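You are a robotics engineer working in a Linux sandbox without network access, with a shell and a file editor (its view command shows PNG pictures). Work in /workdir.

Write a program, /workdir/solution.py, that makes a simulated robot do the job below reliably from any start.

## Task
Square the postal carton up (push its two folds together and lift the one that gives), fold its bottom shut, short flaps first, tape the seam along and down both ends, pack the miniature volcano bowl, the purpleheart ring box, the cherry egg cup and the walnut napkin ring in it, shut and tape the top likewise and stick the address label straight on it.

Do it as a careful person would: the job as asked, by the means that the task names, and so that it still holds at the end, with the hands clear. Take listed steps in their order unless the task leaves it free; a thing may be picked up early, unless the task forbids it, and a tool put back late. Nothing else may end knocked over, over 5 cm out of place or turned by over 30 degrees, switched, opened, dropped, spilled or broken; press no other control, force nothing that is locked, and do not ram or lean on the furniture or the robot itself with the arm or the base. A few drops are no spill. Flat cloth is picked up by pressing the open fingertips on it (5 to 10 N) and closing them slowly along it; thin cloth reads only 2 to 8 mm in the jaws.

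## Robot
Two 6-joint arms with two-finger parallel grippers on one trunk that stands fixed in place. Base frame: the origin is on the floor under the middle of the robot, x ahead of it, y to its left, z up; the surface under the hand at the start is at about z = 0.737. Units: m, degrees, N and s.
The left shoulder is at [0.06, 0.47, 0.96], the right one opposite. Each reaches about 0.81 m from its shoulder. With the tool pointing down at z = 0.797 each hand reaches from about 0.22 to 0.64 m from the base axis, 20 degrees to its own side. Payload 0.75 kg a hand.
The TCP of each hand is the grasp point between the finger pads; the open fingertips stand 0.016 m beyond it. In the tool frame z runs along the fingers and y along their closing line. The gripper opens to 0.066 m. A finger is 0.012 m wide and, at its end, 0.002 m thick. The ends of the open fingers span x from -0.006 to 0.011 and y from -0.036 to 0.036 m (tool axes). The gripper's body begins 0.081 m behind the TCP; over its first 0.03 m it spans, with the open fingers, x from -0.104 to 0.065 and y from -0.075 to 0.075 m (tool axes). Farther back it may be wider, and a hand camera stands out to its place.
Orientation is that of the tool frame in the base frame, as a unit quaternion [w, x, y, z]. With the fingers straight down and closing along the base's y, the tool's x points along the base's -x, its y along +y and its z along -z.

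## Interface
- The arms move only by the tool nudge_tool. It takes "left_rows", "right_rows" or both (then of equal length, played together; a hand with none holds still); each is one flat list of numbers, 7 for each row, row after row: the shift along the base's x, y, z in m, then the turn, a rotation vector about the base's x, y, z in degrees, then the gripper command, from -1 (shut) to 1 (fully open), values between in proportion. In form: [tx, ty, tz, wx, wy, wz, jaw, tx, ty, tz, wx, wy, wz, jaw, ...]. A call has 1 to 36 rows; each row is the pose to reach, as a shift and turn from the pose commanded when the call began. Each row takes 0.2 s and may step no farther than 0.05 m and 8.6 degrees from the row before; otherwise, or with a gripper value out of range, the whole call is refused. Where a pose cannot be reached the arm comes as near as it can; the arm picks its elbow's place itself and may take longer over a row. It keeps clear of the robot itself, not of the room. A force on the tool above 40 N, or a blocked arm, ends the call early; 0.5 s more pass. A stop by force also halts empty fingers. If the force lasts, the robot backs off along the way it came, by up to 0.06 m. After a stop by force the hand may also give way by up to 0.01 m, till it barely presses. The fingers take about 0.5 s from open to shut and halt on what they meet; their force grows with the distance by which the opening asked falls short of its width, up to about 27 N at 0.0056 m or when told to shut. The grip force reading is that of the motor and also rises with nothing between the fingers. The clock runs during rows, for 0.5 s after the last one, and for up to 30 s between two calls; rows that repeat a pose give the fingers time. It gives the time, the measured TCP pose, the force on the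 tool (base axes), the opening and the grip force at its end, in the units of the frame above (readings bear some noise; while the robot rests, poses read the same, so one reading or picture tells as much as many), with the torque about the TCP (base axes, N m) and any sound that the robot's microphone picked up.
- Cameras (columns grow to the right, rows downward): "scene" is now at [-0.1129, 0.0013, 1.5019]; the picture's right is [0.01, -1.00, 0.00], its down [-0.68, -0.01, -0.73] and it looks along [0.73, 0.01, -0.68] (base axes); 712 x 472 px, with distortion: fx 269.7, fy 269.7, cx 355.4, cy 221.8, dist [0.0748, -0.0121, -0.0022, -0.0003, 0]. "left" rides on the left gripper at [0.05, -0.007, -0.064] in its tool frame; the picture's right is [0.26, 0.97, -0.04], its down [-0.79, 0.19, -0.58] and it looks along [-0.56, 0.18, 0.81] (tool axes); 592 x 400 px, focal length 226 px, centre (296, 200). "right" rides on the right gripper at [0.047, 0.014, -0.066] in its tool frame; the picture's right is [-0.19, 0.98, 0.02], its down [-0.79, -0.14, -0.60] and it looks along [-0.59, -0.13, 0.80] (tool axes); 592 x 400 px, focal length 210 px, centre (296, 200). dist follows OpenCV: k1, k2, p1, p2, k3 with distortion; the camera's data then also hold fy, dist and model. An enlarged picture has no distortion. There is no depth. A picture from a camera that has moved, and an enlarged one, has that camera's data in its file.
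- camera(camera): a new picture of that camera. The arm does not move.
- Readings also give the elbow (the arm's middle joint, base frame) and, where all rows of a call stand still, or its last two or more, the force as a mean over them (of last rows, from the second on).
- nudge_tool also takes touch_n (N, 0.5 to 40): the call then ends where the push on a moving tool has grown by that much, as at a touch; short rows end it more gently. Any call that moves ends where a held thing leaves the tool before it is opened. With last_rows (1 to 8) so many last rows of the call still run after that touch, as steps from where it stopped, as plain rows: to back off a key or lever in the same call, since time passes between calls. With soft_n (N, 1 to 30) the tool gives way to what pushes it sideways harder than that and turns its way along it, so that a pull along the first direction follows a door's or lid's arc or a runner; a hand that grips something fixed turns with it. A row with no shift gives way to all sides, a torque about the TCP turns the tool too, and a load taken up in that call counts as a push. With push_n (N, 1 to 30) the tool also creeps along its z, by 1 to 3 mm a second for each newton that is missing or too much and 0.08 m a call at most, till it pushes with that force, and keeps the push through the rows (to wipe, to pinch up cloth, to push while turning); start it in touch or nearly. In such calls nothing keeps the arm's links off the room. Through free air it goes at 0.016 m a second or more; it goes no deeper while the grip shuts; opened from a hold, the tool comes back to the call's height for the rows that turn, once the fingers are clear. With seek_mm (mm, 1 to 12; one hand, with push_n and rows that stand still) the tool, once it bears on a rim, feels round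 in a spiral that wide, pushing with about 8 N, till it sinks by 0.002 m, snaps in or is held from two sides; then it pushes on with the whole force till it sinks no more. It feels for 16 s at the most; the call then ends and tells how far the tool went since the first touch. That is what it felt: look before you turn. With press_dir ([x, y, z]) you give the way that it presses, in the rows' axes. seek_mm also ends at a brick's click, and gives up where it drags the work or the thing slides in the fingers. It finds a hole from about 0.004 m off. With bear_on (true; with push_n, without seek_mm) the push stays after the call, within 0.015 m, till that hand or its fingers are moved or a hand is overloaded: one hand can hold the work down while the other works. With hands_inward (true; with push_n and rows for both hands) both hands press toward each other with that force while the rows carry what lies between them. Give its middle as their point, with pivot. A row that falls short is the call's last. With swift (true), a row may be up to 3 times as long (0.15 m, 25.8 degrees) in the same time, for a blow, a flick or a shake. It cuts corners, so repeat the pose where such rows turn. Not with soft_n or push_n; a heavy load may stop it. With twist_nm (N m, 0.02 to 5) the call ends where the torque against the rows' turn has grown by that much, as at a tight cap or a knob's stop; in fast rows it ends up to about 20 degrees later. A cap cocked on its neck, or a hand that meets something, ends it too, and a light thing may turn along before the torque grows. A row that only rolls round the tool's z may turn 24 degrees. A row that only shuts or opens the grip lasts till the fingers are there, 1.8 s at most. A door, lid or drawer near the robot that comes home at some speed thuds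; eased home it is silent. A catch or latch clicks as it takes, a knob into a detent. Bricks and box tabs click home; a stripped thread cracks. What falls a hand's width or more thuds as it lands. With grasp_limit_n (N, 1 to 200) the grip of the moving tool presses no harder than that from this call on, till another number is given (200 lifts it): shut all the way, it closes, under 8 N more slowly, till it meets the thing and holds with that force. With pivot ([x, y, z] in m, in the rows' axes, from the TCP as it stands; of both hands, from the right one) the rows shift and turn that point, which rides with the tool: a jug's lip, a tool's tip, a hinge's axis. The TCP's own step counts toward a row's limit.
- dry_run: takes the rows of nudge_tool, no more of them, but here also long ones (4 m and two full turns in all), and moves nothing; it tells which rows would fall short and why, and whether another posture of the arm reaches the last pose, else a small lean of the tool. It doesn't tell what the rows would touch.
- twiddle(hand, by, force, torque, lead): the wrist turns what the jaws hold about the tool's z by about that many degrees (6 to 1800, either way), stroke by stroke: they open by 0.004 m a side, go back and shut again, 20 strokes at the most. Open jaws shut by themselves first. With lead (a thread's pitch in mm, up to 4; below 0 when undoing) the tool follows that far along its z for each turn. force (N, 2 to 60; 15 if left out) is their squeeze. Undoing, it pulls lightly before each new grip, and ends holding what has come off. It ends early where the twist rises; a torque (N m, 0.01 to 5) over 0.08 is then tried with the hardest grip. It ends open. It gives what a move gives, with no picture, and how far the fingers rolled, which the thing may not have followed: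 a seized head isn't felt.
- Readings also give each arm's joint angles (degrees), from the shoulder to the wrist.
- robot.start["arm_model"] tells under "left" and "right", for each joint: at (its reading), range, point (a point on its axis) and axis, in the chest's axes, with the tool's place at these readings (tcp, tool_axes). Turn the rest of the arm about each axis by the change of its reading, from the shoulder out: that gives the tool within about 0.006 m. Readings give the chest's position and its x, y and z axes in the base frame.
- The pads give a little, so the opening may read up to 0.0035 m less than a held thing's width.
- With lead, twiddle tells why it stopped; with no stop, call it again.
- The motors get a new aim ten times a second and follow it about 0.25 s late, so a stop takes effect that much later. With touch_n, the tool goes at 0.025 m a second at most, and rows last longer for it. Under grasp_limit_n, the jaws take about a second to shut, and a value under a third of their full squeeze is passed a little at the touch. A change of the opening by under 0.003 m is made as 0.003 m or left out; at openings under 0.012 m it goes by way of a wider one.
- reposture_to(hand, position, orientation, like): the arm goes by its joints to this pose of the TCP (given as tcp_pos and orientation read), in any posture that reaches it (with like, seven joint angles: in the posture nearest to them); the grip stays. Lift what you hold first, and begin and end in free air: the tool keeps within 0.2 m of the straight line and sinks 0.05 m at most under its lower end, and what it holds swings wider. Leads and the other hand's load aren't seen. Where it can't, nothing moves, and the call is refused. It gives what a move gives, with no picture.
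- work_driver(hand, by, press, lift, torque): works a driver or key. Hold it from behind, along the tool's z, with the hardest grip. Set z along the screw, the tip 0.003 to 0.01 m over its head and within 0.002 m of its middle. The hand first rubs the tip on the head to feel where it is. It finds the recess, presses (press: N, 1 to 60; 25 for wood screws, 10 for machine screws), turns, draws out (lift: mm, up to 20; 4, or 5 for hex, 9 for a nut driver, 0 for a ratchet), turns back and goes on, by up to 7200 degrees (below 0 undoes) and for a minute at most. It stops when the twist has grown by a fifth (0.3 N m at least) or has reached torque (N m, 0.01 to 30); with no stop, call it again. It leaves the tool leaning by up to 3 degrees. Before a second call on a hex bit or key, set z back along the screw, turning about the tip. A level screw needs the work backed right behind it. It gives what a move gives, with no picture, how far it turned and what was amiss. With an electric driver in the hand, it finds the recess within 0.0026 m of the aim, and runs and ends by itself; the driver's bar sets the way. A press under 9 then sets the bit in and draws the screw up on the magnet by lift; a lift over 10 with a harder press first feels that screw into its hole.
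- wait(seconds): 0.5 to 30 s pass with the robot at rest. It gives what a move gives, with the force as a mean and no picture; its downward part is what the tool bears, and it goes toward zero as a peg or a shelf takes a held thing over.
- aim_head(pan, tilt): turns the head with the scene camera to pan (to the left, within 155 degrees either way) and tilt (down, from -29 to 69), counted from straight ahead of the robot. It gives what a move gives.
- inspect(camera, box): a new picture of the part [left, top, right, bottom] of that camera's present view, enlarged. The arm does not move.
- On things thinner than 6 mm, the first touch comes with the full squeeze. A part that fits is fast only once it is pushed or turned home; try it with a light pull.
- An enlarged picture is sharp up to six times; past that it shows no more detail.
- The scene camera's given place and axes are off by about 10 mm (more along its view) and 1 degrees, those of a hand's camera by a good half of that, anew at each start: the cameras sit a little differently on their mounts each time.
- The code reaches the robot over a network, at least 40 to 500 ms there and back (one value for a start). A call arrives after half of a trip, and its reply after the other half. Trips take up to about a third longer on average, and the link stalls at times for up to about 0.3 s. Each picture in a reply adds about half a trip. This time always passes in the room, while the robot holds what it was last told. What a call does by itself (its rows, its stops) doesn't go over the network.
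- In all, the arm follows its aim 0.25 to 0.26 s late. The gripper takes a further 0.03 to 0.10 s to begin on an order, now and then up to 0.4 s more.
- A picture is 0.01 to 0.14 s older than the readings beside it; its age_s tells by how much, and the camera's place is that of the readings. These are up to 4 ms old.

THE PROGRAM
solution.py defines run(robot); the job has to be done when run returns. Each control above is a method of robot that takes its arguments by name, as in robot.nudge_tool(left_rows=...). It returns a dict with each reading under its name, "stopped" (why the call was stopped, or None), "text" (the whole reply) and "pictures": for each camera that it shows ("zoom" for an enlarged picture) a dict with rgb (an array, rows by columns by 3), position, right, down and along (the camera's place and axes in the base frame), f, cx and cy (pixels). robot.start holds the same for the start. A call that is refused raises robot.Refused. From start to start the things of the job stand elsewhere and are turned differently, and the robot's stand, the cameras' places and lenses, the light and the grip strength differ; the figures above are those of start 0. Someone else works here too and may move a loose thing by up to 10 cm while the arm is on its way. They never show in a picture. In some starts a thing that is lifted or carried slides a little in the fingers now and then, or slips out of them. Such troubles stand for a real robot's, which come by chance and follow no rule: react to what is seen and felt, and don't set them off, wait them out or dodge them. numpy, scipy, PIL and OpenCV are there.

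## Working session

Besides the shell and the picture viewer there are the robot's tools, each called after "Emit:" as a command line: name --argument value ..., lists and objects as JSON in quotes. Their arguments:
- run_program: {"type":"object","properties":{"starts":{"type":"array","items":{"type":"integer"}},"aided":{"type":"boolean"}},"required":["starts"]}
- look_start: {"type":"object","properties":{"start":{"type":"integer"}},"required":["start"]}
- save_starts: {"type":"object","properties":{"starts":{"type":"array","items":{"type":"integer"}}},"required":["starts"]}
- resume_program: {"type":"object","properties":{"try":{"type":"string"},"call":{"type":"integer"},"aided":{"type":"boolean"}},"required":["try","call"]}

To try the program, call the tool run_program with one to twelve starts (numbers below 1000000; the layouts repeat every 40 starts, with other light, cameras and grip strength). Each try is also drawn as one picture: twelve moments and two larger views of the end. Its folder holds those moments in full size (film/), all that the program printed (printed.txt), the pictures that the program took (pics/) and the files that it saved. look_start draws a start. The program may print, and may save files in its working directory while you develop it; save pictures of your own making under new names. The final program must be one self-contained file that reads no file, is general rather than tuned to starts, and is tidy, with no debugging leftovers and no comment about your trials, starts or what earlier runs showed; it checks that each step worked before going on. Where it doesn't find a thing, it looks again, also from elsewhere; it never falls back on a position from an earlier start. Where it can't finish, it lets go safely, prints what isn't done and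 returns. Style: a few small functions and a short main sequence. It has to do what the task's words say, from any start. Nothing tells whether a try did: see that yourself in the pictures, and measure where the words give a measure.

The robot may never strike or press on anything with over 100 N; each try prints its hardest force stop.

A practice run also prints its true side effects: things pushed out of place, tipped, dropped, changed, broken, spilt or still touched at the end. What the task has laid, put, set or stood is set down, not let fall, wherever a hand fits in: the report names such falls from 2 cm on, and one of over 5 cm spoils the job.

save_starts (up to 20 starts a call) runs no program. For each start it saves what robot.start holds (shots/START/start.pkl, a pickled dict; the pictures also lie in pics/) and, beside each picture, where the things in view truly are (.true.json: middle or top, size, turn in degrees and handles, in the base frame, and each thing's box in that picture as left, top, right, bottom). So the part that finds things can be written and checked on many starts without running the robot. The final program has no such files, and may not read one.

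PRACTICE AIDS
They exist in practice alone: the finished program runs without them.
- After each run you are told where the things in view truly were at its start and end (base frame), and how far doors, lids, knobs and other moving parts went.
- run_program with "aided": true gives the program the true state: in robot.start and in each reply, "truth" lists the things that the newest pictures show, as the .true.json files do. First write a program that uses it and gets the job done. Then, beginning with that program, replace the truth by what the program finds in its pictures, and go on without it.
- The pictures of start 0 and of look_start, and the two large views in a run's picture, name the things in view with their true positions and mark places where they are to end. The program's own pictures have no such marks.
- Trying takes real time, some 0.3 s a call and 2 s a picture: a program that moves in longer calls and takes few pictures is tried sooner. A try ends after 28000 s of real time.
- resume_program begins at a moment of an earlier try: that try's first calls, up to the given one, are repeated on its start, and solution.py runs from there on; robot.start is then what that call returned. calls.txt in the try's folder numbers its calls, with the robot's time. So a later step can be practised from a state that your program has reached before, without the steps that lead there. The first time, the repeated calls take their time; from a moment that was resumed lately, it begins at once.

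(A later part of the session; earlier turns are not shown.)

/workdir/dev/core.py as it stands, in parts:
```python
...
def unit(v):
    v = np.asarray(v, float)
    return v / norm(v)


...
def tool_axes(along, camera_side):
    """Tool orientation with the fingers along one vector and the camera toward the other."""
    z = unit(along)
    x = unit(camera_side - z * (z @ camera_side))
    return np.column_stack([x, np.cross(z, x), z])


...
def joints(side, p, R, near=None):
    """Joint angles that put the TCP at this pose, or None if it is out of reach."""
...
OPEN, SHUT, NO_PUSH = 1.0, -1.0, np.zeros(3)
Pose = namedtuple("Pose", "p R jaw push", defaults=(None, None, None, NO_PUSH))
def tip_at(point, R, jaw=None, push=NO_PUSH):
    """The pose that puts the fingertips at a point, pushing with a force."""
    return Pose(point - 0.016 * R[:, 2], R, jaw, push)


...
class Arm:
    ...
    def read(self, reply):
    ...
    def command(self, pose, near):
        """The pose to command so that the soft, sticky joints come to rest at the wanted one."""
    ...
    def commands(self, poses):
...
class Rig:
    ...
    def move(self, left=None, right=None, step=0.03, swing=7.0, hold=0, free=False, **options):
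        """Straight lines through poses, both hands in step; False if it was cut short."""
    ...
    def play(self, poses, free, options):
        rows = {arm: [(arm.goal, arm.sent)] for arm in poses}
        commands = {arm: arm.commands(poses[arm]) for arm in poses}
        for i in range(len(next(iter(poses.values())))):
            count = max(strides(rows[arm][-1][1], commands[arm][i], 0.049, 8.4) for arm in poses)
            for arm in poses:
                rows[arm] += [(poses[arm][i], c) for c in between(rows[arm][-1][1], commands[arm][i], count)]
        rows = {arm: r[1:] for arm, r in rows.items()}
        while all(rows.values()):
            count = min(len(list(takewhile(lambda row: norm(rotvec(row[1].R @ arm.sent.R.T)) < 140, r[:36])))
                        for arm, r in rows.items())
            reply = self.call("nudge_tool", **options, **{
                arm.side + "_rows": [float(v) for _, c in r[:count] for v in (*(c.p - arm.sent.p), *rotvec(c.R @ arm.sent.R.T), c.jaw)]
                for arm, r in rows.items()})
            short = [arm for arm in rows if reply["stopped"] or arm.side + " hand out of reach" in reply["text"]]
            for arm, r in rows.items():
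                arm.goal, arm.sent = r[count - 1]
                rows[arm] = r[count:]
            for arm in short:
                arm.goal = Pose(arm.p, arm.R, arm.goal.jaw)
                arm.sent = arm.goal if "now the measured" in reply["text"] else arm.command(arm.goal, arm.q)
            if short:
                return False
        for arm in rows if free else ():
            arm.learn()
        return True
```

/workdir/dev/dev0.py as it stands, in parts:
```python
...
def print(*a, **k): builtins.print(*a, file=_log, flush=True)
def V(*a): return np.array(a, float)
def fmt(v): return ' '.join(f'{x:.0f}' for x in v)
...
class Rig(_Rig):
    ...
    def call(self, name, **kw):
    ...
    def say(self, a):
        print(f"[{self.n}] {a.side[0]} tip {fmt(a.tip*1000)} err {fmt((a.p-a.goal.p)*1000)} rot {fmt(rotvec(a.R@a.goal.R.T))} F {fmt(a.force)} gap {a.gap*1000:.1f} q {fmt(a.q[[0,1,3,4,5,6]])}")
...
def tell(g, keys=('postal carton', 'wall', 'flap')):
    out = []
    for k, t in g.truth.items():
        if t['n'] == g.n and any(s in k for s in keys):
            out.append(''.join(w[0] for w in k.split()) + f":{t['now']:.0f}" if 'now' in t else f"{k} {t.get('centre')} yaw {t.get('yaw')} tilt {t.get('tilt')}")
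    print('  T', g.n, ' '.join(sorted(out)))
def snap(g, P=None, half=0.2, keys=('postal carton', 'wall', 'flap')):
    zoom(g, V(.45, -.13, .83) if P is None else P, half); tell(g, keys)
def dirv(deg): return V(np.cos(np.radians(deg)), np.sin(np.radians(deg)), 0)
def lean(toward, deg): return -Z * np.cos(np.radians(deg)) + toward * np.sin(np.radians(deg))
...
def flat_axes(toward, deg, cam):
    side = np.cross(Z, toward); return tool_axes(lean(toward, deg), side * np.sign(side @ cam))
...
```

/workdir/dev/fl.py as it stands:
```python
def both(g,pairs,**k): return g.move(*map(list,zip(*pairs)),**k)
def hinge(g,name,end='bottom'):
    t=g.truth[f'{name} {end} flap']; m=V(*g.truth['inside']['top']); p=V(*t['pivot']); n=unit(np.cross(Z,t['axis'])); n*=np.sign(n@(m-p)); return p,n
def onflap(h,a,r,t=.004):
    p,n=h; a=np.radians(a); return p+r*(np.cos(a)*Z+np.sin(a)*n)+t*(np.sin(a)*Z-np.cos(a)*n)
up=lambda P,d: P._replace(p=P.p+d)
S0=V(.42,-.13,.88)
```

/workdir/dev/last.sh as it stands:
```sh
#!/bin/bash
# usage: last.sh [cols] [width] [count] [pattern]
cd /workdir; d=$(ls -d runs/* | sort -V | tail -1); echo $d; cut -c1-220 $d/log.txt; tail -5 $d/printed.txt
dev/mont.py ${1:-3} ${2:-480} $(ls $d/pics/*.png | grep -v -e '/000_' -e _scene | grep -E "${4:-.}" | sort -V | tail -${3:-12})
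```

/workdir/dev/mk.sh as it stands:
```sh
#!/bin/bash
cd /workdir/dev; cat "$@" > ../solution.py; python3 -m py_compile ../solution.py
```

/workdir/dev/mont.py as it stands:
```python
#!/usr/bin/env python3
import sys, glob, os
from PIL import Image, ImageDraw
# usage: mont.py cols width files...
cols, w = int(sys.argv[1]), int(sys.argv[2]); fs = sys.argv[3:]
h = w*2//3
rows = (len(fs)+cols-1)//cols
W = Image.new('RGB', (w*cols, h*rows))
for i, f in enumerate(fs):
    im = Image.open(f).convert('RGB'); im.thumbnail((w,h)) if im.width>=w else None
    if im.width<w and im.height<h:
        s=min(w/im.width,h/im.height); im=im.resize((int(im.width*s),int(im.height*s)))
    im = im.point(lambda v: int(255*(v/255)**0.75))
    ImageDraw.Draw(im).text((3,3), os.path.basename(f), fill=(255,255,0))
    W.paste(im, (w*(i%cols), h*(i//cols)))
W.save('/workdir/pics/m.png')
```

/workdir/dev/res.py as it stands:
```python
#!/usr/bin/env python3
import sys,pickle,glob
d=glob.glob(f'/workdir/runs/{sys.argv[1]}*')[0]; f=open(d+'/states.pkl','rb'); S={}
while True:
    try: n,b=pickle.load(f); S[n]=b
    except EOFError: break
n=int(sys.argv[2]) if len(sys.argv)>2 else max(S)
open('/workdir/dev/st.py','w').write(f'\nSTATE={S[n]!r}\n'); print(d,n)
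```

```bash
cd /workdir/dev; ./res.py 029 50; cat > e3.py <<'E'
def sync(g,a,P):
    c=a.commands([P])[0]; q=joints(a.side,c.p,c.R,a.q)
    r=g.call('reposture_to',hand=a.side,position=c.p.tolist(),orientation=np.roll(Rot.from_matrix(c.R).as_quat(),1).tolist(),like=q.tolist())
    a.goal,a.sent=P,c; g.say(a); print(r['clock'],fmt((a.p-c.p)*1000))
def run(robot):
    g = Rig(robot); T=g.T
    H=[hinge(g,'left'),hinge(g,'right')]
    P=lambda a,r,l,t=.004:[tip_at(onflap(h,a,r,t),flat_axes(h[1],l,-X),SHUT) for h in H]
    for a in (g.left,g.right): sync(g,a,Pose(a.p,a.R,SHUT))
    g.move(Pose(g.left.p+.05*Z),Pose(g.right.p+.05*Z))
    g.move(*P(0,.12,40,.04))
    g.move(*P(0,.055,40,.04),free=True)
    both(g,[P(0,.055,40),P(20,.05,40),P(45,.045,38)],step=.008); snap(g,S0)
    both(g,[P(70,.04,35),P(90,.04,33)],step=.008); snap(g,S0)
    both(g,[P(110,.04,30),P(130,.04,25)],step=.008); snap(g,S0)
    both(g,[P(90,.04,30),P(30,.04,30)],step=.015); snap(g,S0)
    both(g,[P(90,.04,30),P(130,.04,25)],step=.008); g.call('wait',seconds=10); snap(g,S0)
    both(g,[P(90,.04,30),P(30,.04,30)],step=.015); snap(g,S0)
    g.call('wait',seconds=10); snap(g,S0)
E
./mk.sh core.py dev0.py st.py fl.py e3.py
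```

```text
/workdir/runs/029_start18 50
```

Emit:
resume_program --try "029_start18" --call 50 --aided true

```text
start 18: the program ran to its end; ended at 134 s after 21 calls; force stops 0; side effects: none; picture: runs/030_start18/film.png
truly, at the start (base frame, m): postal carton middle [0.412, -0.072, 0.746], turned -111.0 degrees; miniature volcano bowl middle [0.454, 0.081, 0.755], turned 130.0 degrees; postal carton inside top [0.37, -0.057, 0.822], turned -111.0 degrees; purpleheart ring box middle [0.403, 0.127, 0.764], turned -103.0 degrees; cherry egg cup middle [0.287, 0.081, 0.763], turned 120.0 degrees; walnut napkin ring middle [0.451, 0.211, 0.761], turned -16.0 degrees; address label middle [0.581, 0.16, 0.819], turned -106.0 degrees; postal carton back bottom flap middle [0.276, -0.181, 0.755], turned to 0.0 degrees (shut 90.0, open 0.0); postal carton back wall middle [0.359, -0.213, 0.755], turned to 178.0 degrees (shut 90.0, open 0.0); postal carton front bottom flap middle [0.329, -0.041, 0.746], turned to 0.0 degrees (shut 90.0, open 0.0); postal carton left bottom flap middle [0.343, -0.014, 0.752], turned to 0.0 degrees (shut 90.0, open 0.0); postal carton left wall middle [0.423, -0.044, 0.752], turned to 2.0 degrees (shut 90.0, open 0.0); jaw screw middle [0.369, 0.294, 0.778], turned -169.0 degrees; postal carton back top flap middle [0.442, -0.244, 0.755], turned to 0.0 degrees (shut 90.0, open 0.0); postal carton front top flap middle [0.495, -0.104, 0.746], turned to 0.0 degrees (shut 90.0, open 0.0); jaw screw middle [0.414, 0.303, 0.778], turned -169.0 degrees
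truly, at the end (base frame, m): postal carton middle [0.304, -0.161, 0.87], turned -93.0 degrees; miniature volcano bowl middle [0.454, 0.083, 0.755], turned 131.0 degrees; postal carton inside top [0.381, -0.165, 0.915], turned -93.0 degrees; purpleheart ring box middle [0.403, 0.127, 0.764], turned -103.0 degrees; cherry egg cup middle [0.287, 0.081, 0.763], turned 120.0 degrees; walnut napkin ring middle [0.451, 0.211, 0.761], turned -16.0 degrees; address label middle [0.581, 0.16, 0.819], turned -106.0 degrees; postal carton right bottom flap middle [0.378, -0.238, 0.929], turned to 72.0 degrees (shut 90.0, open 0.0); postal carton left bottom flap middle [0.383, -0.097, 0.928], turned to 73.7 degrees (shut 90.0, open 0.0); postal carton left wall middle [0.386, -0.061, 0.87], turned to 88.2 degrees (shut 90.0, open 0.0); postal carton right wall middle [0.376, -0.274, 0.87], turned to 88.2 degrees (shut 90.0, open 0.0); postal carton back bottom flap middle [0.457, -0.174, 0.959], turned to -0.1 degrees (shut 90.0, open 0.0); postal carton front bottom flap middle [0.304, -0.161, 0.959], turned to -0.1 degrees (shut 90.0, open 0.0); postal carton back wall middle [0.457, -0.174, 0.87], turned to 91.8 degrees (shut 90.0, open 0.0); postal carton left top flap middle [0.386, -0.061, 0.785], turned to 0.0 degrees (shut 90.0, open 0.0); postal carton right top flap middle [0.375, -0.274, 0.785], turned to -0.0 degrees (shut 90.0, open 0.0)
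truly, parts that move: postal carton back bottom flap turns from 90 (shut) to 0 (open) degrees: 0 at the start, -0.1 to 0 on the way, -0.1 at the end; postal carton back wall turns from 90 (shut) to 0 (open) degrees: 178 at the start, 76.6 to 178 on the way, 91.8 at the end; postal carton front bottom flap turns from 90 (shut) to 0 (open) degrees: 0 at the start, -0.1 to 0 on the way, -0.1 at the end; postal carton left bottom flap turns from 90 (shut) to 0 (open) degrees: 0 at the start, 0 to 122.9 on the way, 73.7 at the end; postal carton left wall turns from 90 (shut) to 0 (open) degrees: 2 at the start, 2 to 103.4 on the way, 88.2 at the end; postal carton back top flap turns from 90 (shut) to 0 (open) degrees: 0 at the start, -1.3 to 0.4 on the way, -1.3 at the end; postal carton front top flap turns from 90 (shut) to 0 (open) degrees: 0 at the start, 0 to 0.1 on the way, 0.1 at the end; postal carton right bottom flap turns from 90 (shut) to 0 (open) degrees: -0 at the start, -0.9 to 120.1 on the way, 72 at the end
```

```bash
cd /workdir; dev/last.sh 4 360 8
```

```text
runs/030_start18
[51] l tip 405 -34 963 err -3 -3 0 rot -0 -0 -1 F -1 1 1 gap 0.0 q 48 38 54 25 68 36
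90.7 2 4 -13
[52] r tip 357 -163 988 err 1 -2 -1 rot -0 -0 -0 F -2 -0 -3 gap 0.0 q 34 0 107 30 56 25
91.6 -5 -0 -11
[53] l tip 404 -36 1013 err -1 -2 0 rot 0 -1 -0 F -6 8 -3 gap 0.0 q 48 39 43 23 77 41
[53] r tip 358 -167 1031 err 1 -4 -7 rot -1 1 0 F -0 0 -4 gap 0.0 q 33 -1 100 28 64 30
[54] l tip 388 -22 1035 err -8 -6 -2 rot 0 -0 -1 F 6 -8 1 gap 0.0 q 46 27 63 32 64 35
[54] r tip 380 -314 1033 err 2 -5 -4 rot -1 0 -0 F 4 1 2 gap 0.0 q 4 -7 110 40 76 -3
[55] l tip 388 -21 977 err -9 -5 5 rot -0 -0 -1 F 0 -1 3 gap 0.0 q 46 28 73 36 55 27
[55] r tip 377 -312 971 err -2 -3 -1 rot -0 0 0 F 1 -0 2 gap 0.0 q 4 -4 118 44 68 -12
[56] l tip 416 -69 950 err 22 16 -1 rot 1 -1 2 F -4 13 1 gap 0.0 q 49 41 54 28 58 38
[56] r tip 390 -253 952 err 7 -13 1 rot -1 -0 -2 F -4 -7 2 gap 0.0 q 15 0 116 43 57 -3
  T 58 bbf:-0 bw:89 fbf:-0 lbf:25 ltf:0 lw:91 postal carton [0.312, -0.162, 0.87] yaw -94.0 tilt 90 rbf:31 rtf:-0 rw:91
[59] l tip 412 -89 929 err 18 8 8 rot -1 -2 2 F -2 8 4 gap 0.0 q 52 47 45 22 62 43
[59] r tip 388 -232 926 err 5 -3 5 rot 0 -0 -1 F -4 -2 4 gap 0.0 q 21 4 116 39 52 2
  T 60 bbf:-0 bw:90 fbf:-0 lbf:76 ltf:0 lw:90 postal carton [0.309, -0.161, 0.87] yaw -94.0 tilt 90 rbf:77 rtf:-0 rw:90
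[61] l tip 399 -91 901 err 5 -1 7 rot -1 -2 0 F -4 6 3 gap 0.0 q 54 53 37 16 69 48
[61] r tip 386 -235 898 err 3 1 3 rot 1 -0 -1 F -4 0 2 gap 0.0 q 24 7 115 30 50 9
  T 62 bbf:-0 bw:91 fbf:-0 lbf:122 ltf:0 lw:89 postal carton [0.305, -0.161, 0.87] yaw -93.0 tilt 90 rbf:117 rtf:-0 rw:89
[63] l tip 394 -77 949 err -1 -4 -4 rot -0 -0 0 F 8 -10 0 gap 0.0 q 52 45 44 20 68 46
[63] r tip 381 -254 948 err -1 -1 -6 rot -1 1 0 F -0 0 -4 gap 0.0 q 19 1 114 32 59 7
  T 64 bbf:-0 bw:92 fbf:-0 lbf:64 ltf:0 lw:88 postal carton [0.304, -0.161, 0.87] yaw -93.0 tilt 90 rbf:61 rtf:-0 rw:88
[65] l tip 396 -92 901 err 3 -3 6 rot -1 -1 -0 F -4 7 4 gap 0.0 q 54 54 35 16 70 48
[65] r tip 386 -239 897 err 3 -3 3 rot 0 -0 -1 F 1 0 6 gap 0.0 q 24 7 115 30 50 9
  T 67 bbf:-0 bw:92 fbf:-0 lbf:123 ltf:0 lw:88 postal carton [0.306, -0.162, 0.87] yaw -93.0 tilt 90 rbf:120 rtf:-0 rw:88
[68] l tip 393 -75 950 err -1 -3 -3 rot -0 0 -0 F 8 -10 1 gap 0.0 q 52 45 44 20 69 46
[68] r tip 381 -253 948 err -1 -0 -6 rot -0 1 -0 F 0 0 -2 gap 0.0 q 19 1 114 33 59 7
  T 69 bbf:-0 bw:92 fbf:-0 lbf:74 ltf:0 lw:88 postal carton [0.304, -0.161, 0.87] yaw -93.0 tilt 90 rbf:72 rtf:-0 rw:88
  T 71 bbf:-0 bw:92 fbf:-0 lbf:74 ltf:0 lw:88 postal carton [0.304, -0.161, 0.87] yaw -93.0 tilt 90 rbf:72 rtf:-0 rw:88
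```

View /workdir/pics/m.png

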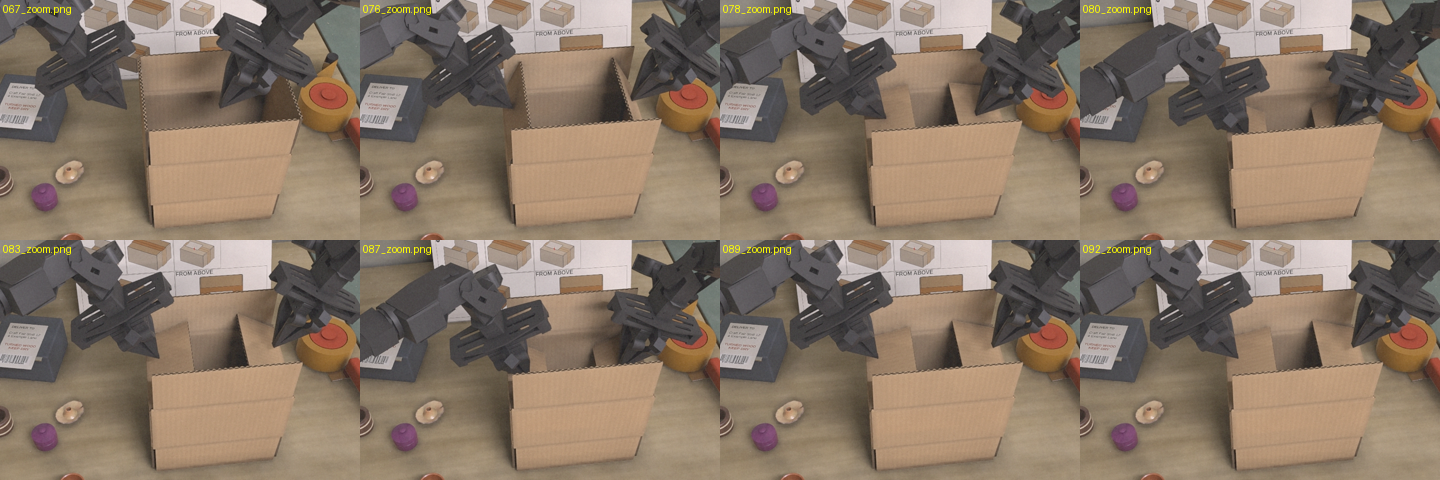

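```bash
cd /workdir/dev
python3 - <<'E'
s=open('core.py').read()
old=s[s.index("            short = [arm for arm in rows"):s.index("        for arm in rows if free")]
new='''            for arm, r in rows.items():
                arm.goal, arm.sent = r[count - 1]
                rows[arm] = r[count:]
            if reply["stopped"] or "out of reach" in reply["text"]:
                for arm in rows:
                    self.stay(arm)
                return False
'''
s=s.replace(old,new)
s+='''
    def stay(self, arm):
        """After a move that was cut short, aim at the pose that the arm has got to."""
        arm.goal = Pose(arm.p, arm.R, arm.goal.jaw)
        arm.way = np.zeros(7)
        arm.sent = c = arm.command(arm.goal, arm.q)
        try:
            self.call("reposture_to", hand=arm.side, position=c.p.tolist(), like=arm.q.tolist(),
                      orientation=np.roll(Rot.from_matrix(c.R).as_quat(), 1).tolist())
        except self.robot.Refused as e:
            print('  !! refused', e)
            arm.sent = arm.goal
'''
open('core.py','w').write(s)
E
./res.py 030 71; cat > e3.py <<'E'
def run(robot):
    g = Rig(robot); T=g.T
    g.left.trim*=0; g.right.trim*=0
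    H=[hinge(g,'front'),hinge(g,'back')]; u=unit(hinge(g,'left')[1])
    P=lambda a,r,l,t=.004:[tip_at(onflap(h,a,r,t),tool_axes(-Z+s*u*.7+h[1]*l,-X),SHUT) for h,s in zip(H,(1,-1))]
    g.move(Pose(g.left.p+.09*Z),Pose(g.right.p+.09*Z))
    g.move(*P(0,.12,.5,.03),free=True)
    g.move(*P(0,.06,.5,.03),free=True)
    both(g,[P(0,.06,.5),P(20,.06,.5)],step=.006); snap(g,S0)
    both(g,[P(45,.055,.4)],step=.006); snap(g,S0)
    both(g,[P(70,.05,.3),P(90,.05,.2)],step=.006); snap(g,S0)
    both(g,[P(105,.05,.2)],step=.006); snap(g,S0)
    both(g,[P(70,.05,.3),P(30,.06,.3)],step=.015); snap(g,S0)
    for k in range(3):
        both(g,[P(70,.05,.3),P(105,.05,.2)],step=.008); g.call('wait',seconds=20); snap(g,S0)
        both(g,[P(70,.05,.3),P(30,.06,.3)],step=.015); snap(g,S0)
E
./mk.sh core.py dev0.py st.py fl.py e3.py;  python3 mock.py 030_start18 21
```

```text
/workdir/runs/030_start18 71
  !! limit 72 left -99 sing 75 52 49 0 25 19 83 51
mock done
```

Emit:
resume_program --try "030_start18" --call 71 --aided true

```text
start 18: the program ran to its end; ended at 232 s after 31 calls; force stops 0; side effects: pk carton back bottom is still touched; pk carton front bottom is still touched; picture: runs/031_start18/film.png
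truly, at the start (base frame, m): postal carton middle [0.412, -0.072, 0.746], turned -111.0 degrees; miniature volcano bowl middle [0.454, 0.081, 0.755], turned 130.0 degrees; postal carton inside top [0.37, -0.057, 0.822], turned -111.0 degrees; purpleheart ring box middle [0.403, 0.127, 0.764], turned -103.0 degrees; cherry egg cup middle [0.287, 0.081, 0.763], turned 120.0 degrees; walnut napkin ring middle [0.451, 0.211, 0.761], turned -16.0 degrees; address label middle [0.581, 0.16, 0.819], turned -106.0 degrees; postal carton back bottom flap middle [0.276, -0.181, 0.755], turned to 0.0 degrees (shut 90.0, open 0.0); postal carton back wall middle [0.359, -0.213, 0.755], turned to 178.0 degrees (shut 90.0, open 0.0); postal carton front bottom flap middle [0.329, -0.041, 0.746], turned to 0.0 degrees (shut 90.0, open 0.0); postal carton left bottom flap middle [0.343, -0.014, 0.752], turned to 0.0 degrees (shut 90.0, open 0.0); postal carton left wall middle [0.423, -0.044, 0.752], turned to 2.0 degrees (shut 90.0, open 0.0); jaw screw middle [0.369, 0.294, 0.778], turned -169.0 degrees; postal carton back top flap middle [0.442, -0.244, 0.755], turned to 0.0 degrees (shut 90.0, open 0.0); postal carton front top flap middle [0.495, -0.104, 0.746], turned to 0.0 degrees (shut 90.0, open 0.0); jaw screw middle [0.414, 0.303, 0.778], turned -169.0 degrees
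truly, at the end (base frame, m): postal carton middle [0.283, -0.194, 0.87], turned -96.0 degrees; miniature volcano bowl middle [0.454, 0.083, 0.755], turned 131.0 degrees; postal carton inside top [0.359, -0.202, 0.915], turned -96.0 degrees; purpleheart ring box middle [0.403, 0.127, 0.764], turned -103.0 degrees; cherry egg cup middle [0.287, 0.081, 0.763], turned 120.0 degrees; walnut napkin ring middle [0.451, 0.211, 0.761], turned -16.0 degrees; address label middle [0.581, 0.16, 0.819], turned -106.0 degrees; postal carton back bottom flap middle [0.43, -0.21, 0.959], turned to 9.0 degrees (shut 90.0, open 0.0); postal carton front bottom flap middle [0.296, -0.195, 0.957], turned to 19.3 degrees (shut 90.0, open 0.0); postal carton left bottom flap middle [0.366, -0.134, 0.922], turned to 82.2 degrees (shut 90.0, open 0.0); postal carton back wall middle [0.436, -0.21, 0.87], turned to 90.3 degrees (shut 90.0, open 0.0); postal carton right bottom flap middle [0.353, -0.271, 0.923], turned to 80.9 degrees (shut 90.0, open 0.0); postal carton left wall middle [0.37, -0.096, 0.87], turned to 89.7 degrees (shut 90.0, open 0.0); postal carton right wall middle [0.349, -0.309, 0.87], turned to 89.7 degrees (shut 90.0, open 0.0); postal carton back top flap middle [0.434, -0.21, 0.782], turned to 2.2 degrees (shut 90.0, open 0.0); postal carton front top flap middle [0.284, -0.194, 0.782], turned to 1.1 degrees (shut 90.0, open 0.0)
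truly, parts that move: postal carton back bottom flap turns from 90 (shut) to 0 (open) degrees: 0 at the start, -0.1 to 14.2 on the way, 9 at the end; postal carton back wall turns from 90 (shut) to 0 (open) degrees: 178 at the start, 89.3 to 178 on the way, 90.3 at the end; postal carton front bottom flap turns from 90 (shut) to 0 (open) degrees: 0 at the start, -0.1 to 21.5 on the way, 19.3 at the end; postal carton left bottom flap turns from 90 (shut) to 0 (open) degrees: 0 at the start, 0 to 122.9 on the way, 82.2 at the end; postal carton left wall turns from 90 (shut) to 0 (open) degrees: 2 at the start, 2 to 90.7 on the way, 89.7 at the end; postal carton back top flap turns from 90 (shut) to 0 (open) degrees: 0 at the start, -1.9 to 2.2 on the way, 2.2 at the end; postal carton front top flap turns from 90 (shut) to 0 (open) degrees: 0 at the start, -0.1 to 4.5 on the way, 1.1 at the end; postal carton right bottom flap turns from 90 (shut) to 0 (open) degrees: -0.9 at the start, -0.9 to 120.1 on the way, 80.9 at the end
```

```bash
cd /workdir; dev/last.sh 4 360 11
```

```text
runs/031_start18
  !! limit 72 left -99 sing 75 52 49 0 25 19 83 51
  ! 72 ['left hand out of reach, approached as far as the arm can: row 3 (row 3: the arm is stretched; short by 0.008 m and 1.0 degrees)']
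[74] l tip 391 -72 1007 err 0 1 -12 rot 1 1 -0 F -2 3 -0 gap 0.0 q 52 54 15 19 90 53
[74] r tip 382 -253 1039 err 1 0 -0 rot -0 -0 -0 F 3 1 1 gap 0.0 q 19 -4 101 29 73 16
[75] l tip 272 -161 1043 err -2 -1 2 rot -0 0 -1 F -3 11 -3 gap 0.0 q 75 38 42 -11 61 83
[75] r tip 486 -176 1041 err -0 -0 0 rot 0 -0 -0 F -11 -4 -3 gap 0.0 q 19 38 42 41 105 22
[76] l tip 274 -160 977 err -0 -1 -4 rot 0 0 -0 F 3 -10 1 gap 0.0 q 75 38 55 -14 49 86
[76] r tip 488 -177 979 err 1 -1 -2 rot -0 0 0 F 10 4 0 gap 0.0 q 19 38 55 39 96 14
[77] l tip 302 -169 980 err -19 -7 1 rot -0 0 -1 F -7 9 -2 gap 0.0 q 72 42 48 -9 51 80
[77] r tip 448 -179 979 err 7 -6 -0 rot -0 -0 -1 F 12 2 1 gap 0.0 q 20 28 72 39 88 11
  T 79 bbf:8 btf:-0 bw:90 fbf:7 ftf:2 lbf:74 lw:90 postal carton [0.296, -0.16, 0.87] yaw -94.0 tilt 90 rbf:72 rw:90
[80] l tip 290 -181 967 err -49 -18 5 rot -1 1 -4 F -13 10 0 gap 0.0 q 71 46 43 -1 53 73
[80] r tip 438 -184 966 err 16 -12 3 rot 0 -1 -3 F 16 2 2 gap 0.0 q 21 22 83 39 78 8
  T 81 bbf:9 btf:-0 bw:90 fbf:9 ftf:3 lbf:74 lw:90 postal carton [0.284, -0.16, 0.87] yaw -92.0 tilt 90 rbf:72 rw:90
[82] l tip 283 -194 967 err -70 -30 41 rot -4 0 -5 F -20 19 18 gap 0.0 q 68 51 34 12 58 62
[82] r tip 441 -196 939 err 32 -25 14 rot 1 -3 -5 F 25 -5 7 gap 0.0 q 21 16 98 40 61 4
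  T 83 bbf:9 btf:0 bw:90 fbf:10 ftf:0 lbf:74 lw:90 postal carton [0.283, -0.169, 0.87] yaw -100.0 tilt 90 rbf:72 rw:90
[84] l tip 282 -194 955 err -70 -30 43 rot -4 0 -6 F -16 2 19 gap 0.0 q 68 50 37 13 56 61
[84] r tip 444 -192 934 err 34 -21 22 rot 2 -3 -5 F 20 -6 18 gap 0.0 q 21 16 99 42 59 2
  T 85 bbf:10 btf:1 bw:90 fbf:10 ftf:-0 lbf:74 lw:90 postal carton [0.284, -0.169, 0.87] yaw -100.0 tilt 90 rbf:73 rw:90
[86] l tip 298 -175 979 err -32 -12 4 rot -0 0 -2 F -5 1 -1 gap 0.0 q 69 47 38 4 58 69
[86] r tip 443 -183 977 err 12 -10 2 rot -0 -1 -2 F -2 -4 0 gap 0.0 q 21 20 84 38 76 10
  T 87 bbf:9 btf:1 bw:90 fbf:9 ftf:0 lbf:74 lw:90 postal carton [0.291, -0.164, 0.87] yaw -95.0 tilt 90 rbf:73 rw:90
[88] l tip 277 -196 942 err -75 -32 29 rot -3 0 -6 F -18 9 14 gap 0.0 q 69 51 37 13 55 61
[88] r tip 442 -194 929 err 32 -23 17 rot 1 -3 -5 F 22 -2 9 gap 0.0 q 21 16 99 41 59 3
  T 90 bbf:11 btf:-0 bw:90 fbf:12 ftf:1 lbf:76 lw:90 postal carton [0.282, -0.173, 0.87] yaw -100.0 tilt 90 rbf:77 rw:90
[91] l tip 300 -173 978 err -30 -11 3 rot -0 0 -2 F -4 -1 -1 gap 0.0 q 68 47 38 4 58 69
[91] r tip 441 -181 978 err 10 -8 3 rot -0 -1 -2 F -2 -3 -0 gap 0.0 q 22 20 84 38 76 10
  T 92 bbf:12 btf:1 bw:90 fbf:11 ftf:0 lbf:76 lw:90 postal carton [0.291, -0.171, 0.87] yaw -94.0 tilt 90 rbf:76 rw:90
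[93] l tip 279 -196 943 err -73 -32 31 rot -3 0 -6 F -18 11 12 gap 0.0 q 69 51 36 13 55 61
[93] r tip 441 -193 926 err 32 -22 14 rot 1 -3 -5 F 22 -1 5 gap 0.0 q 21 17 99 41 59 2
  T 95 bbf:11 btf:-2 bw:90 fbf:18 ftf:4 lbf:80 lw:90 postal carton [0.279, -0.178, 0.87] yaw -99.0 tilt 90 rbf:81 rw:90
[96] l tip 303 -174 979 err -27 -11 4 rot -0 0 -2 F -4 -1 -1 gap 0.0 q 68 47 38 4 59 69
[96] r tip 440 -181 978 err 10 -8 3 rot 0 -1 -2 F -3 -2 -1 gap 0.0 q 22 20 84 38 76 10
  T 97 bbf:10 btf:1 bw:90 fbf:15 ftf:0 lbf:80 lw:90 postal carton [0.288, -0.184, 0.87] yaw -94.0 tilt 90 rbf:78 rw:90
[98] l tip 282 -196 945 err -71 -31 33 rot -3 0 -6 F -17 9 14 gap 0.0 q 68 51 37 13 55 61
[98] r tip 440 -191 930 err 30 -20 18 rot 1 -3 -5 F 23 0 9 gap 0.0 q 21 16 99 41 59 2
  T 100 bbf:14 btf:-1 bw:90 fbf:22 ftf:4 lbf:83 lw:90 postal carton [0.277, -0.192, 0.87] yaw -97.0 tilt 90 rbf:82 rw:90
[101] l tip 305 -172 981 err -25 -10 6 rot -1 0 -2 F -4 -3 0 gap 0.0 q 68 46 39 4 58 69
[101] r tip 439 -180 976 err 8 -7 1 rot 0 -0 -1 F -3 -2 -1 gap 0.0 q 22 20 84 38 76 10
  T 102 bbf:9 btf:2 bw:90 fbf:19 ftf:1 lbf:82 lw:90 postal carton [0.283, -0.194, 0.87] yaw -96.0 tilt 90 rbf:81 rw:90
```

View /workdir/pics/m.png

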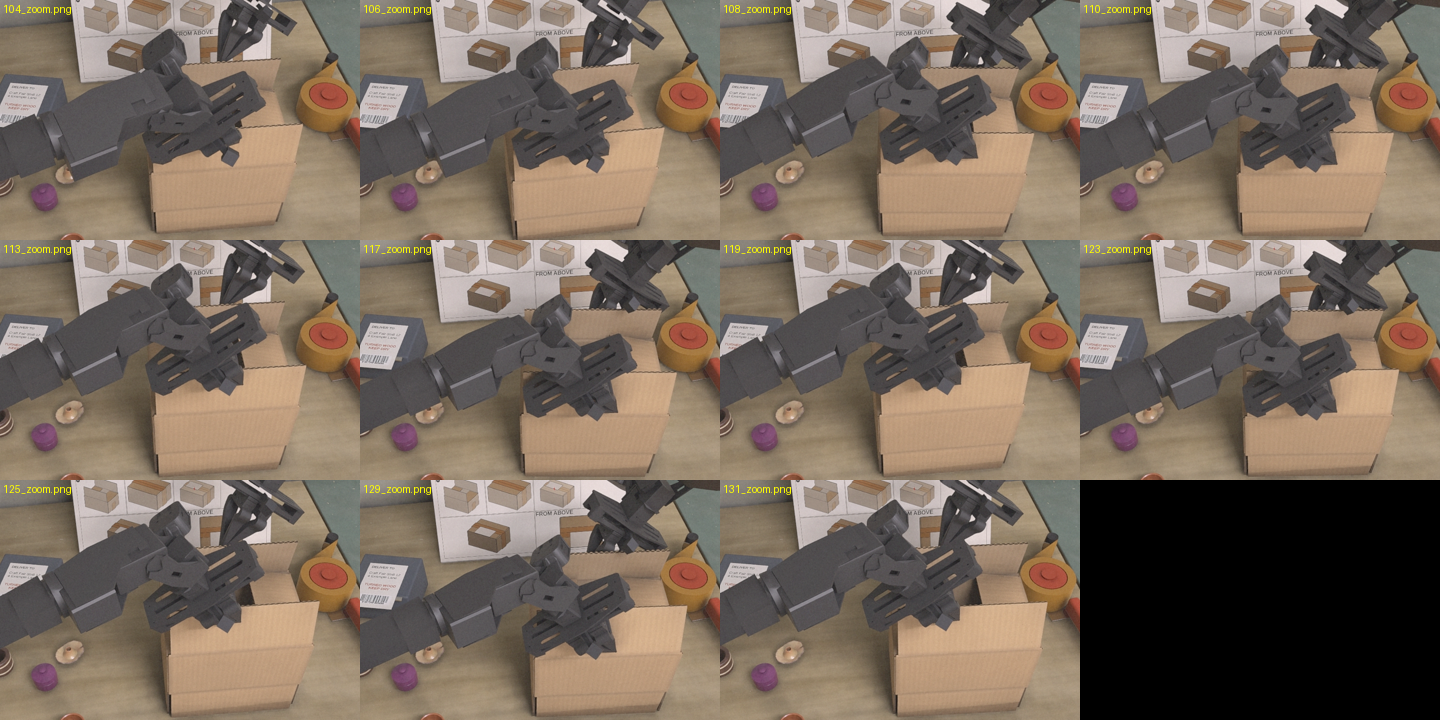

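```bash
cd /workdir/dev; ./res.py 030 67; cat > e3.py <<'E'
def run(robot):
    g = Rig(robot); T=g.T; g.verbose=False
    g.left.trim*=0; g.right.trim*=0
    H=[hinge(g,'left'),hinge(g,'right')]
    P=lambda a,r,l,t=.004:[tip_at(onflap(h,a,r,t),flat_axes(h[1],l,-X),SHUT) for h in H]
    def rd(): g.call('camera',camera='scene'); tell(g,('bottom flap',))
    for w in (15,30,30):
        both(g,[P(90,.04,30),P(130,.04,25)],step=.012); g.call('wait',seconds=w); rd()
        both(g,[P(90,.04,30),P(45,.04,30)],step=.015); rd()
    for a,l in ((145,12),(160,0),(175,-10)):
        both(g,[P(90,.04,30),P(130,.04,25),(P(135,.04,25)[0],P(a,.045,l)[1])],step=.012); g.say(g.right); snap(g,S0)
        both(g,[P(130,.04,25),P(90,.04,30),P(45,.04,30)],step=.015); rd()
E
./mk.sh core.py dev0.py st.py fl.py e3.py
```

```text
/workdir/runs/030_start18 67
```

Emit:
resume_program --try "030_start18" --call 67 --aided true

```text
start 18: the program ran to its end; ended at 230 s after 28 calls; force stops 0; side effects: none; picture: runs/032_start18/film.png
truly, at the start (base frame, m): postal carton middle [0.412, -0.072, 0.746], turned -111.0 degrees; miniature volcano bowl middle [0.454, 0.081, 0.755], turned 130.0 degrees; postal carton inside top [0.37, -0.057, 0.822], turned -111.0 degrees; purpleheart ring box middle [0.403, 0.127, 0.764], turned -103.0 degrees; cherry egg cup middle [0.287, 0.081, 0.763], turned 120.0 degrees; walnut napkin ring middle [0.451, 0.211, 0.761], turned -16.0 degrees; address label middle [0.581, 0.16, 0.819], turned -106.0 degrees; postal carton back bottom flap middle [0.276, -0.181, 0.755], turned to 0.0 degrees (shut 90.0, open 0.0); postal carton back wall middle [0.359, -0.213, 0.755], turned to 178.0 degrees (shut 90.0, open 0.0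); postal carton front bottom flap middle [0.329, -0.041, 0.746], turned to 0.0 degrees (shut 90.0, open 0.0); postal carton left bottom flap middle [0.343, -0.014, 0.752], turned to 0.0 degrees (shut 90.0, open 0.0); postal carton left wall middle [0.423, -0.044, 0.752], turned to 2.0 degrees (shut 90.0, open 0.0); jaw screw middle [0.369, 0.294, 0.778], turned -169.0 degrees; postal carton back top flap middle [0.442, -0.244, 0.755], turned to 0.0 degrees (shut 90.0, open 0.0); postal carton front top flap middle [0.495, -0.104, 0.746], turned to 0.0 degrees (shut 90.0, open 0.0); jaw screw middle [0.414, 0.303, 0.778], turned -169.0 degrees
truly, at the end (base frame, m): postal carton middle [0.302, -0.164, 0.87], turned -93.0 degrees; miniature volcano bowl middle [0.454, 0.083, 0.755], turned 131.0 degrees; postal carton inside top [0.378, -0.169, 0.915], turned -93.0 degrees; purpleheart ring box middle [0.403, 0.127, 0.764], turned -103.0 degrees; cherry egg cup middle [0.287, 0.081, 0.763], turned 120.0 degrees; walnut napkin ring middle [0.451, 0.211, 0.761], turned -16.0 degrees; address label middle [0.581, 0.16, 0.819], turned -106.0 degrees; postal carton left bottom flap middle [0.38, -0.102, 0.927], turned to 75.2 degrees (shut 90.0, open 0.0); postal carton right bottom flap middle [0.376, -0.24, 0.917], turned to 89.8 degrees (shut 90.0, open 0.0); postal carton left wall middle [0.384, -0.065, 0.87], turned to 87.4 degrees (shut 90.0, open 0.0); postal carton right wall middle [0.372, -0.279, 0.87], turned to 87.4 degrees (shut 90.0, open 0.0); postal carton back bottom flap middle [0.455, -0.179, 0.959], turned to 0.2 degrees (shut 90.0, open 0.0); postal carton front bottom flap middle [0.302, -0.164, 0.959], turned to -0.1 degrees (shut 90.0, open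 0.0); postal carton back wall middle [0.455, -0.179, 0.87], turned to 92.6 degrees (shut 90.0, open 0.0); postal carton left top flap middle [0.384, -0.065, 0.785], turned to 0.0 degrees (shut 90.0, open 0.0); postal carton right top flap middle [0.372, -0.278, 0.785], turned to -0.0 degrees (shut 90.0, open 0.0)
truly, parts that move: postal carton back bottom flap turns from 90 (shut) to 0 (open) degrees: 0 at the start, -0.1 to 0.2 on the way, 0.2 at the end; postal carton back wall turns from 90 (shut) to 0 (open) degrees: 178 at the start, 89.3 to 178 on the way, 92.6 at the end; postal carton front bottom flap turns from 90 (shut) to 0 (open) degrees: 0 at the start, -0.1 to 0 on the way, -0.1 at the end; postal carton left bottom flap turns from 90 (shut) to 0 (open) degrees: 0 at the start, 0 to 126.4 on the way, 75.2 at the end; postal carton left wall turns from 90 (shut) to 0 (open) degrees: 2 at the start, 2 to 90.7 on the way, 87.4 at the end; postal carton back top flap turns from 90 (shut) to 0 (open) degrees: 0 at the start, 0 to 0 on the way, 0 at the end; postal carton front top flap turns from 90 (shut) to 0 (open) degrees: 0 at the start, 0 to 0.1 on the way, 0.1 at the end; postal carton right bottom flap turns from 90 (shut) to 0 (open) degrees: -0.9 at the start, -0.9 to 160.7 on the way, 89.8 at the end
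```

```bash
cd /workdir; dev/last.sh 3 400 3
```

```text
runs/032_start18
  T 70 bbf:-0 fbf:-0 lbf:116 rbf:119
  T 72 bbf:-0 fbf:-0 lbf:74 rbf:72
  T 75 bbf:-0 fbf:-0 lbf:117 rbf:117
  T 77 bbf:-0 fbf:-0 lbf:74 rbf:72
  T 80 bbf:-0 fbf:-0 lbf:116 rbf:118
  T 82 bbf:-0 fbf:-0 lbf:74 rbf:72
[83] r tip 379 -241 887 err -0 5 4 rot 1 -0 0 F -5 -1 3 gap 0.0 q 30 9 112 13 53 27
  T 85 bbf:-0 bw:93 fbf:-0 lbf:123 ltf:0 lw:87 postal carton [0.303, -0.163, 0.87] yaw -93.0 tilt 90 rbf:133 rtf:-0 rw:87
  T 87 bbf:-0 fbf:-0 lbf:74 rbf:76
[88] r tip 379 -251 880 err -0 5 4 rot 1 -1 0 F -4 -0 1 gap 0.0 q 34 12 107 0 60 38
  T 89 bbf:-0 bw:93 fbf:-0 lbf:123 ltf:0 lw:87 postal carton [0.303, -0.163, 0.87] yaw -93.0 tilt 90 rbf:148 rtf:-0 rw:87
  T 91 bbf:-0 fbf:-0 lbf:74 rbf:83
[92] r tip 378 -261 877 err 0 6 4 rot 1 -1 -0 F -4 -1 4 gap 0.0 q 37 15 103 -8 67 45
  T 93 bbf:0 bw:93 fbf:-0 lbf:126 ltf:0 lw:87 postal carton [0.302, -0.165, 0.87] yaw -93.0 tilt 90 rbf:161 rtf:-0 rw:87
  T 95 bbf:0 fbf:-0 lbf:75 rbf:90
```

```bash
cd /workdir/dev
./res.py 032 93; cat > e3.py <<'E'
def run(robot):
    g = Rig(robot); T=g.T
    def rd(): g.call('camera',camera='scene'); tell(g,('bottom flap','left wall','postal'))
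    H=[hinge(g,'left'),hinge(g,'right')]
    P=lambda a,r,l,t=.004:[tip_at(onflap(h,a,r,t),flat_axes(h[1],l,-X),SHUT) for h in H]
    g.verbose=False
    both(g,[P(130,.04,25),P(90,.04,30),P(30,.05,30),P(-60,.04,40),P(-150,.04,40)],step=.015); rd()
    H=[hinge(g,'left'),hinge(g,'right')]; m=(H[0][0]+H[1][0])/2; yaw=np.degrees(np.arctan2(H[0][1][1],H[0][1][0]))
    W=lambda m,yaw,F,o=0:[tip_at(m-.025*Z-s*(.110+o)*dirv(yaw),tool_axes(lean(s*dirv(yaw),45),Z),OPEN,s*F*dirv(yaw)) for s in (1,-1)]
    both(g,[W(m+.1*Z,yaw,0,.04)]); both(g,[W(m,yaw,0,.02)],free=True); both(g,[W(m,yaw,3)],step=.006); rd()
    m2=V(.39,-.10,m[2]); both(g,[W(m+.02*Z,yaw,3),W(m2+.02*Z,-65,3)],step=.008,swing=3); snap(g,S0)
    both(g,[W(m2-.003*Z,-65,3),W(m2,-65,0,.03)],step=.006); rd()
    H=[hinge(g,'left'),hinge(g,'right')]; g.verbose=True
    both(g,[W(m2+.12*Z,-65,0,.03),P(0,.08,35)],free=True)
    both(g,[P(90,.04,30),P(130,.045,20),P(170,.048,0)],step=.01); g.call('wait',seconds=8); snap(g,S0)
    both(g,[P(130,.04,20),P(90,.04,30),P(20,.11,35)],step=.015); rd()
    H=[hinge(g,'front'),hinge(g,'back')]; u=unit(hinge(g,'left')[1])
    P=lambda a,r,l,t=.004:[tip_at(onflap(h,a,r,t),tool_axes(-Z+s*u*.7+h[1]*l,-X),SHUT) for h,s in zip(H,(1,-1))]
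    g.move(*P(0,.12,.5,.03),free=True)
    g.move(*P(0,.06,.5,.03),free=True)
    both(g,[P(0,.06,.5),P(20,.06,.5)],step=.006); snap(g,S0)
    both(g,[P(45,.055,.4)],step=.006); snap(g,S0)
    both(g,[P(70,.05,.3),P(90,.05,.2)],step=.006); snap(g,S0)
    both(g,[P(105,.05,.2)],step=.006); g.call('wait',seconds=8); snap(g,S0)
    both(g,[P(70,.05,.3),P(20,.06,.3)],step=.015); snap(g,S0)
E
./mk.sh core.py dev0.py st.py fl.py e3.py;  python3 mock.py 032_start18 26
```

```text
/workdir/runs/032_start18 93
  !! limit 103 left 29 sing 9 56 15 0 114 46 9 128
  !! limit 106 left -99 sing 68 55 56 0 29 18 75 48
  !! limit 109 left -99 sing 70 53 51 0 23 23 80 49
mock done
```

Emit:
resume_program --try "032_start18" --call 93 --aided true

```text
start 18: the program ran to its end; ended at 299 s after 36 calls; force stops 0; side effects: none; picture: runs/033_start18/film.png
truly, at the start (base frame, m): postal carton middle [0.412, -0.072, 0.746], turned -111.0 degrees; miniature volcano bowl middle [0.454, 0.081, 0.755], turned 130.0 degrees; postal carton inside top [0.37, -0.057, 0.822], turned -111.0 degrees; purpleheart ring box middle [0.403, 0.127, 0.764], turned -103.0 degrees; cherry egg cup middle [0.287, 0.081, 0.763], turned 120.0 degrees; walnut napkin ring middle [0.451, 0.211, 0.761], turned -16.0 degrees; address label middle [0.581, 0.16, 0.819], turned -106.0 degrees; postal carton back bottom flap middle [0.276, -0.181, 0.755], turned to 0.0 degrees (shut 90.0, open 0.0); postal carton back wall middle [0.359, -0.213, 0.755], turned to 178.0 degrees (shut 90.0, open 0.0); postal carton front bottom flap middle [0.329, -0.041, 0.746], turned to 0.0 degrees (shut 90.0, open 0.0); postal carton left bottom flap middle [0.343, -0.014, 0.752], turned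 to 0.0 degrees (shut 90.0, open 0.0); postal carton left wall middle [0.423, -0.044, 0.752], turned to 2.0 degrees (shut 90.0, open 0.0); jaw screw middle [0.369, 0.294, 0.778], turned -169.0 degrees; postal carton back top flap middle [0.442, -0.244, 0.755], turned to 0.0 degrees (shut 90.0, open 0.0); postal carton front top flap middle [0.495, -0.104, 0.746], turned to 0.0 degrees (shut 90.0, open 0.0); jaw screw middle [0.414, 0.303, 0.778], turned -169.0 degrees
truly, at the end (base frame, m): postal carton middle [0.348, -0.097, 0.87], turned -75.0 degrees; miniature volcano bowl middle [0.454, 0.083, 0.755], turned 131.0 degrees; postal carton inside top [0.422, -0.078, 0.915], turned -75.0 degrees; purpleheart ring box middle [0.403, 0.127, 0.764], turned -103.0 degrees; cherry egg cup middle [0.287, 0.081, 0.763], turned 120.0 degrees; walnut napkin ring middle [0.451, 0.211, 0.761], turned -16.0 degrees; address label middle [0.581, 0.16, 0.819], turned -106.0 degrees; postal carton front bottom flap middle [0.361, -0.094, 0.957], turned to 21.3 degrees (shut 90.0, open 0.0); postal carton back bottom flap middle [0.494, -0.053, 0.959], turned to 1.4 degrees (shut 90.0, open 0.0); postal carton right bottom flap middle [0.438, -0.142, 0.916], turned to 91.5 degrees (shut 90.0, open 0.0); postal carton left bottom flap middle [0.405, -0.009, 0.915], turned to 93.2 degrees (shut 90.0, open 0.0); postal carton back wall middle [0.495, -0.053, 0.87], turned to 88.2 degrees (shut 90.0, open 0.0); postal carton right wall middle [0.449, -0.179, 0.87], turned to 91.8 degrees (shut 90.0, open 0.0); postal carton left wall middle [0.394, 0.028, 0.87], turned to 91.8 degrees (shut 90.0, open 0.0); postal carton front top flap middle [0.348, -0.097, 0.782], turned to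 0.4 degrees (shut 90.0, open 0.0); postal carton back top flap middle [0.494, -0.053, 0.782], turned to 1.5 degrees (shut 90.0, open 0.0)
truly, parts that move: postal carton back bottom flap turns from 90 (shut) to 0 (open) degrees: 0 at the start, -0.1 to 2.4 on the way, 1.4 at the end; postal carton back wall turns from 90 (shut) to 0 (open) degrees: 178 at the start, 87.6 to 178 on the way, 88.2 at the end; postal carton front bottom flap turns from 90 (shut) to 0 (open) degrees: 0 at the start, -0.1 to 31.4 on the way, 21.3 at the end; postal carton left bottom flap turns from 90 (shut) to 0 (open) degrees: 0 at the start, 0 to 154.4 on the way, 93.2 at the end; postal carton left wall turns from 90 (shut) to 0 (open) degrees: 2 at the start, 2 to 92.4 on the way, 91.8 at the end; postal carton back top flap turns from 90 (shut) to 0 (open) degrees: 0 at the start, 0 to 2.6 on the way, 1.5 at the end; postal carton front top flap turns from 90 (shut) to 0 (open) degrees: 0 at the start, 0 to 0.5 on the way, 0.4 at the end; postal carton right bottom flap turns from 90 (shut) to 0 (open) degrees: 120.1 at the start, 71.9 to 160.7 on the way, 91.5 at the end
```

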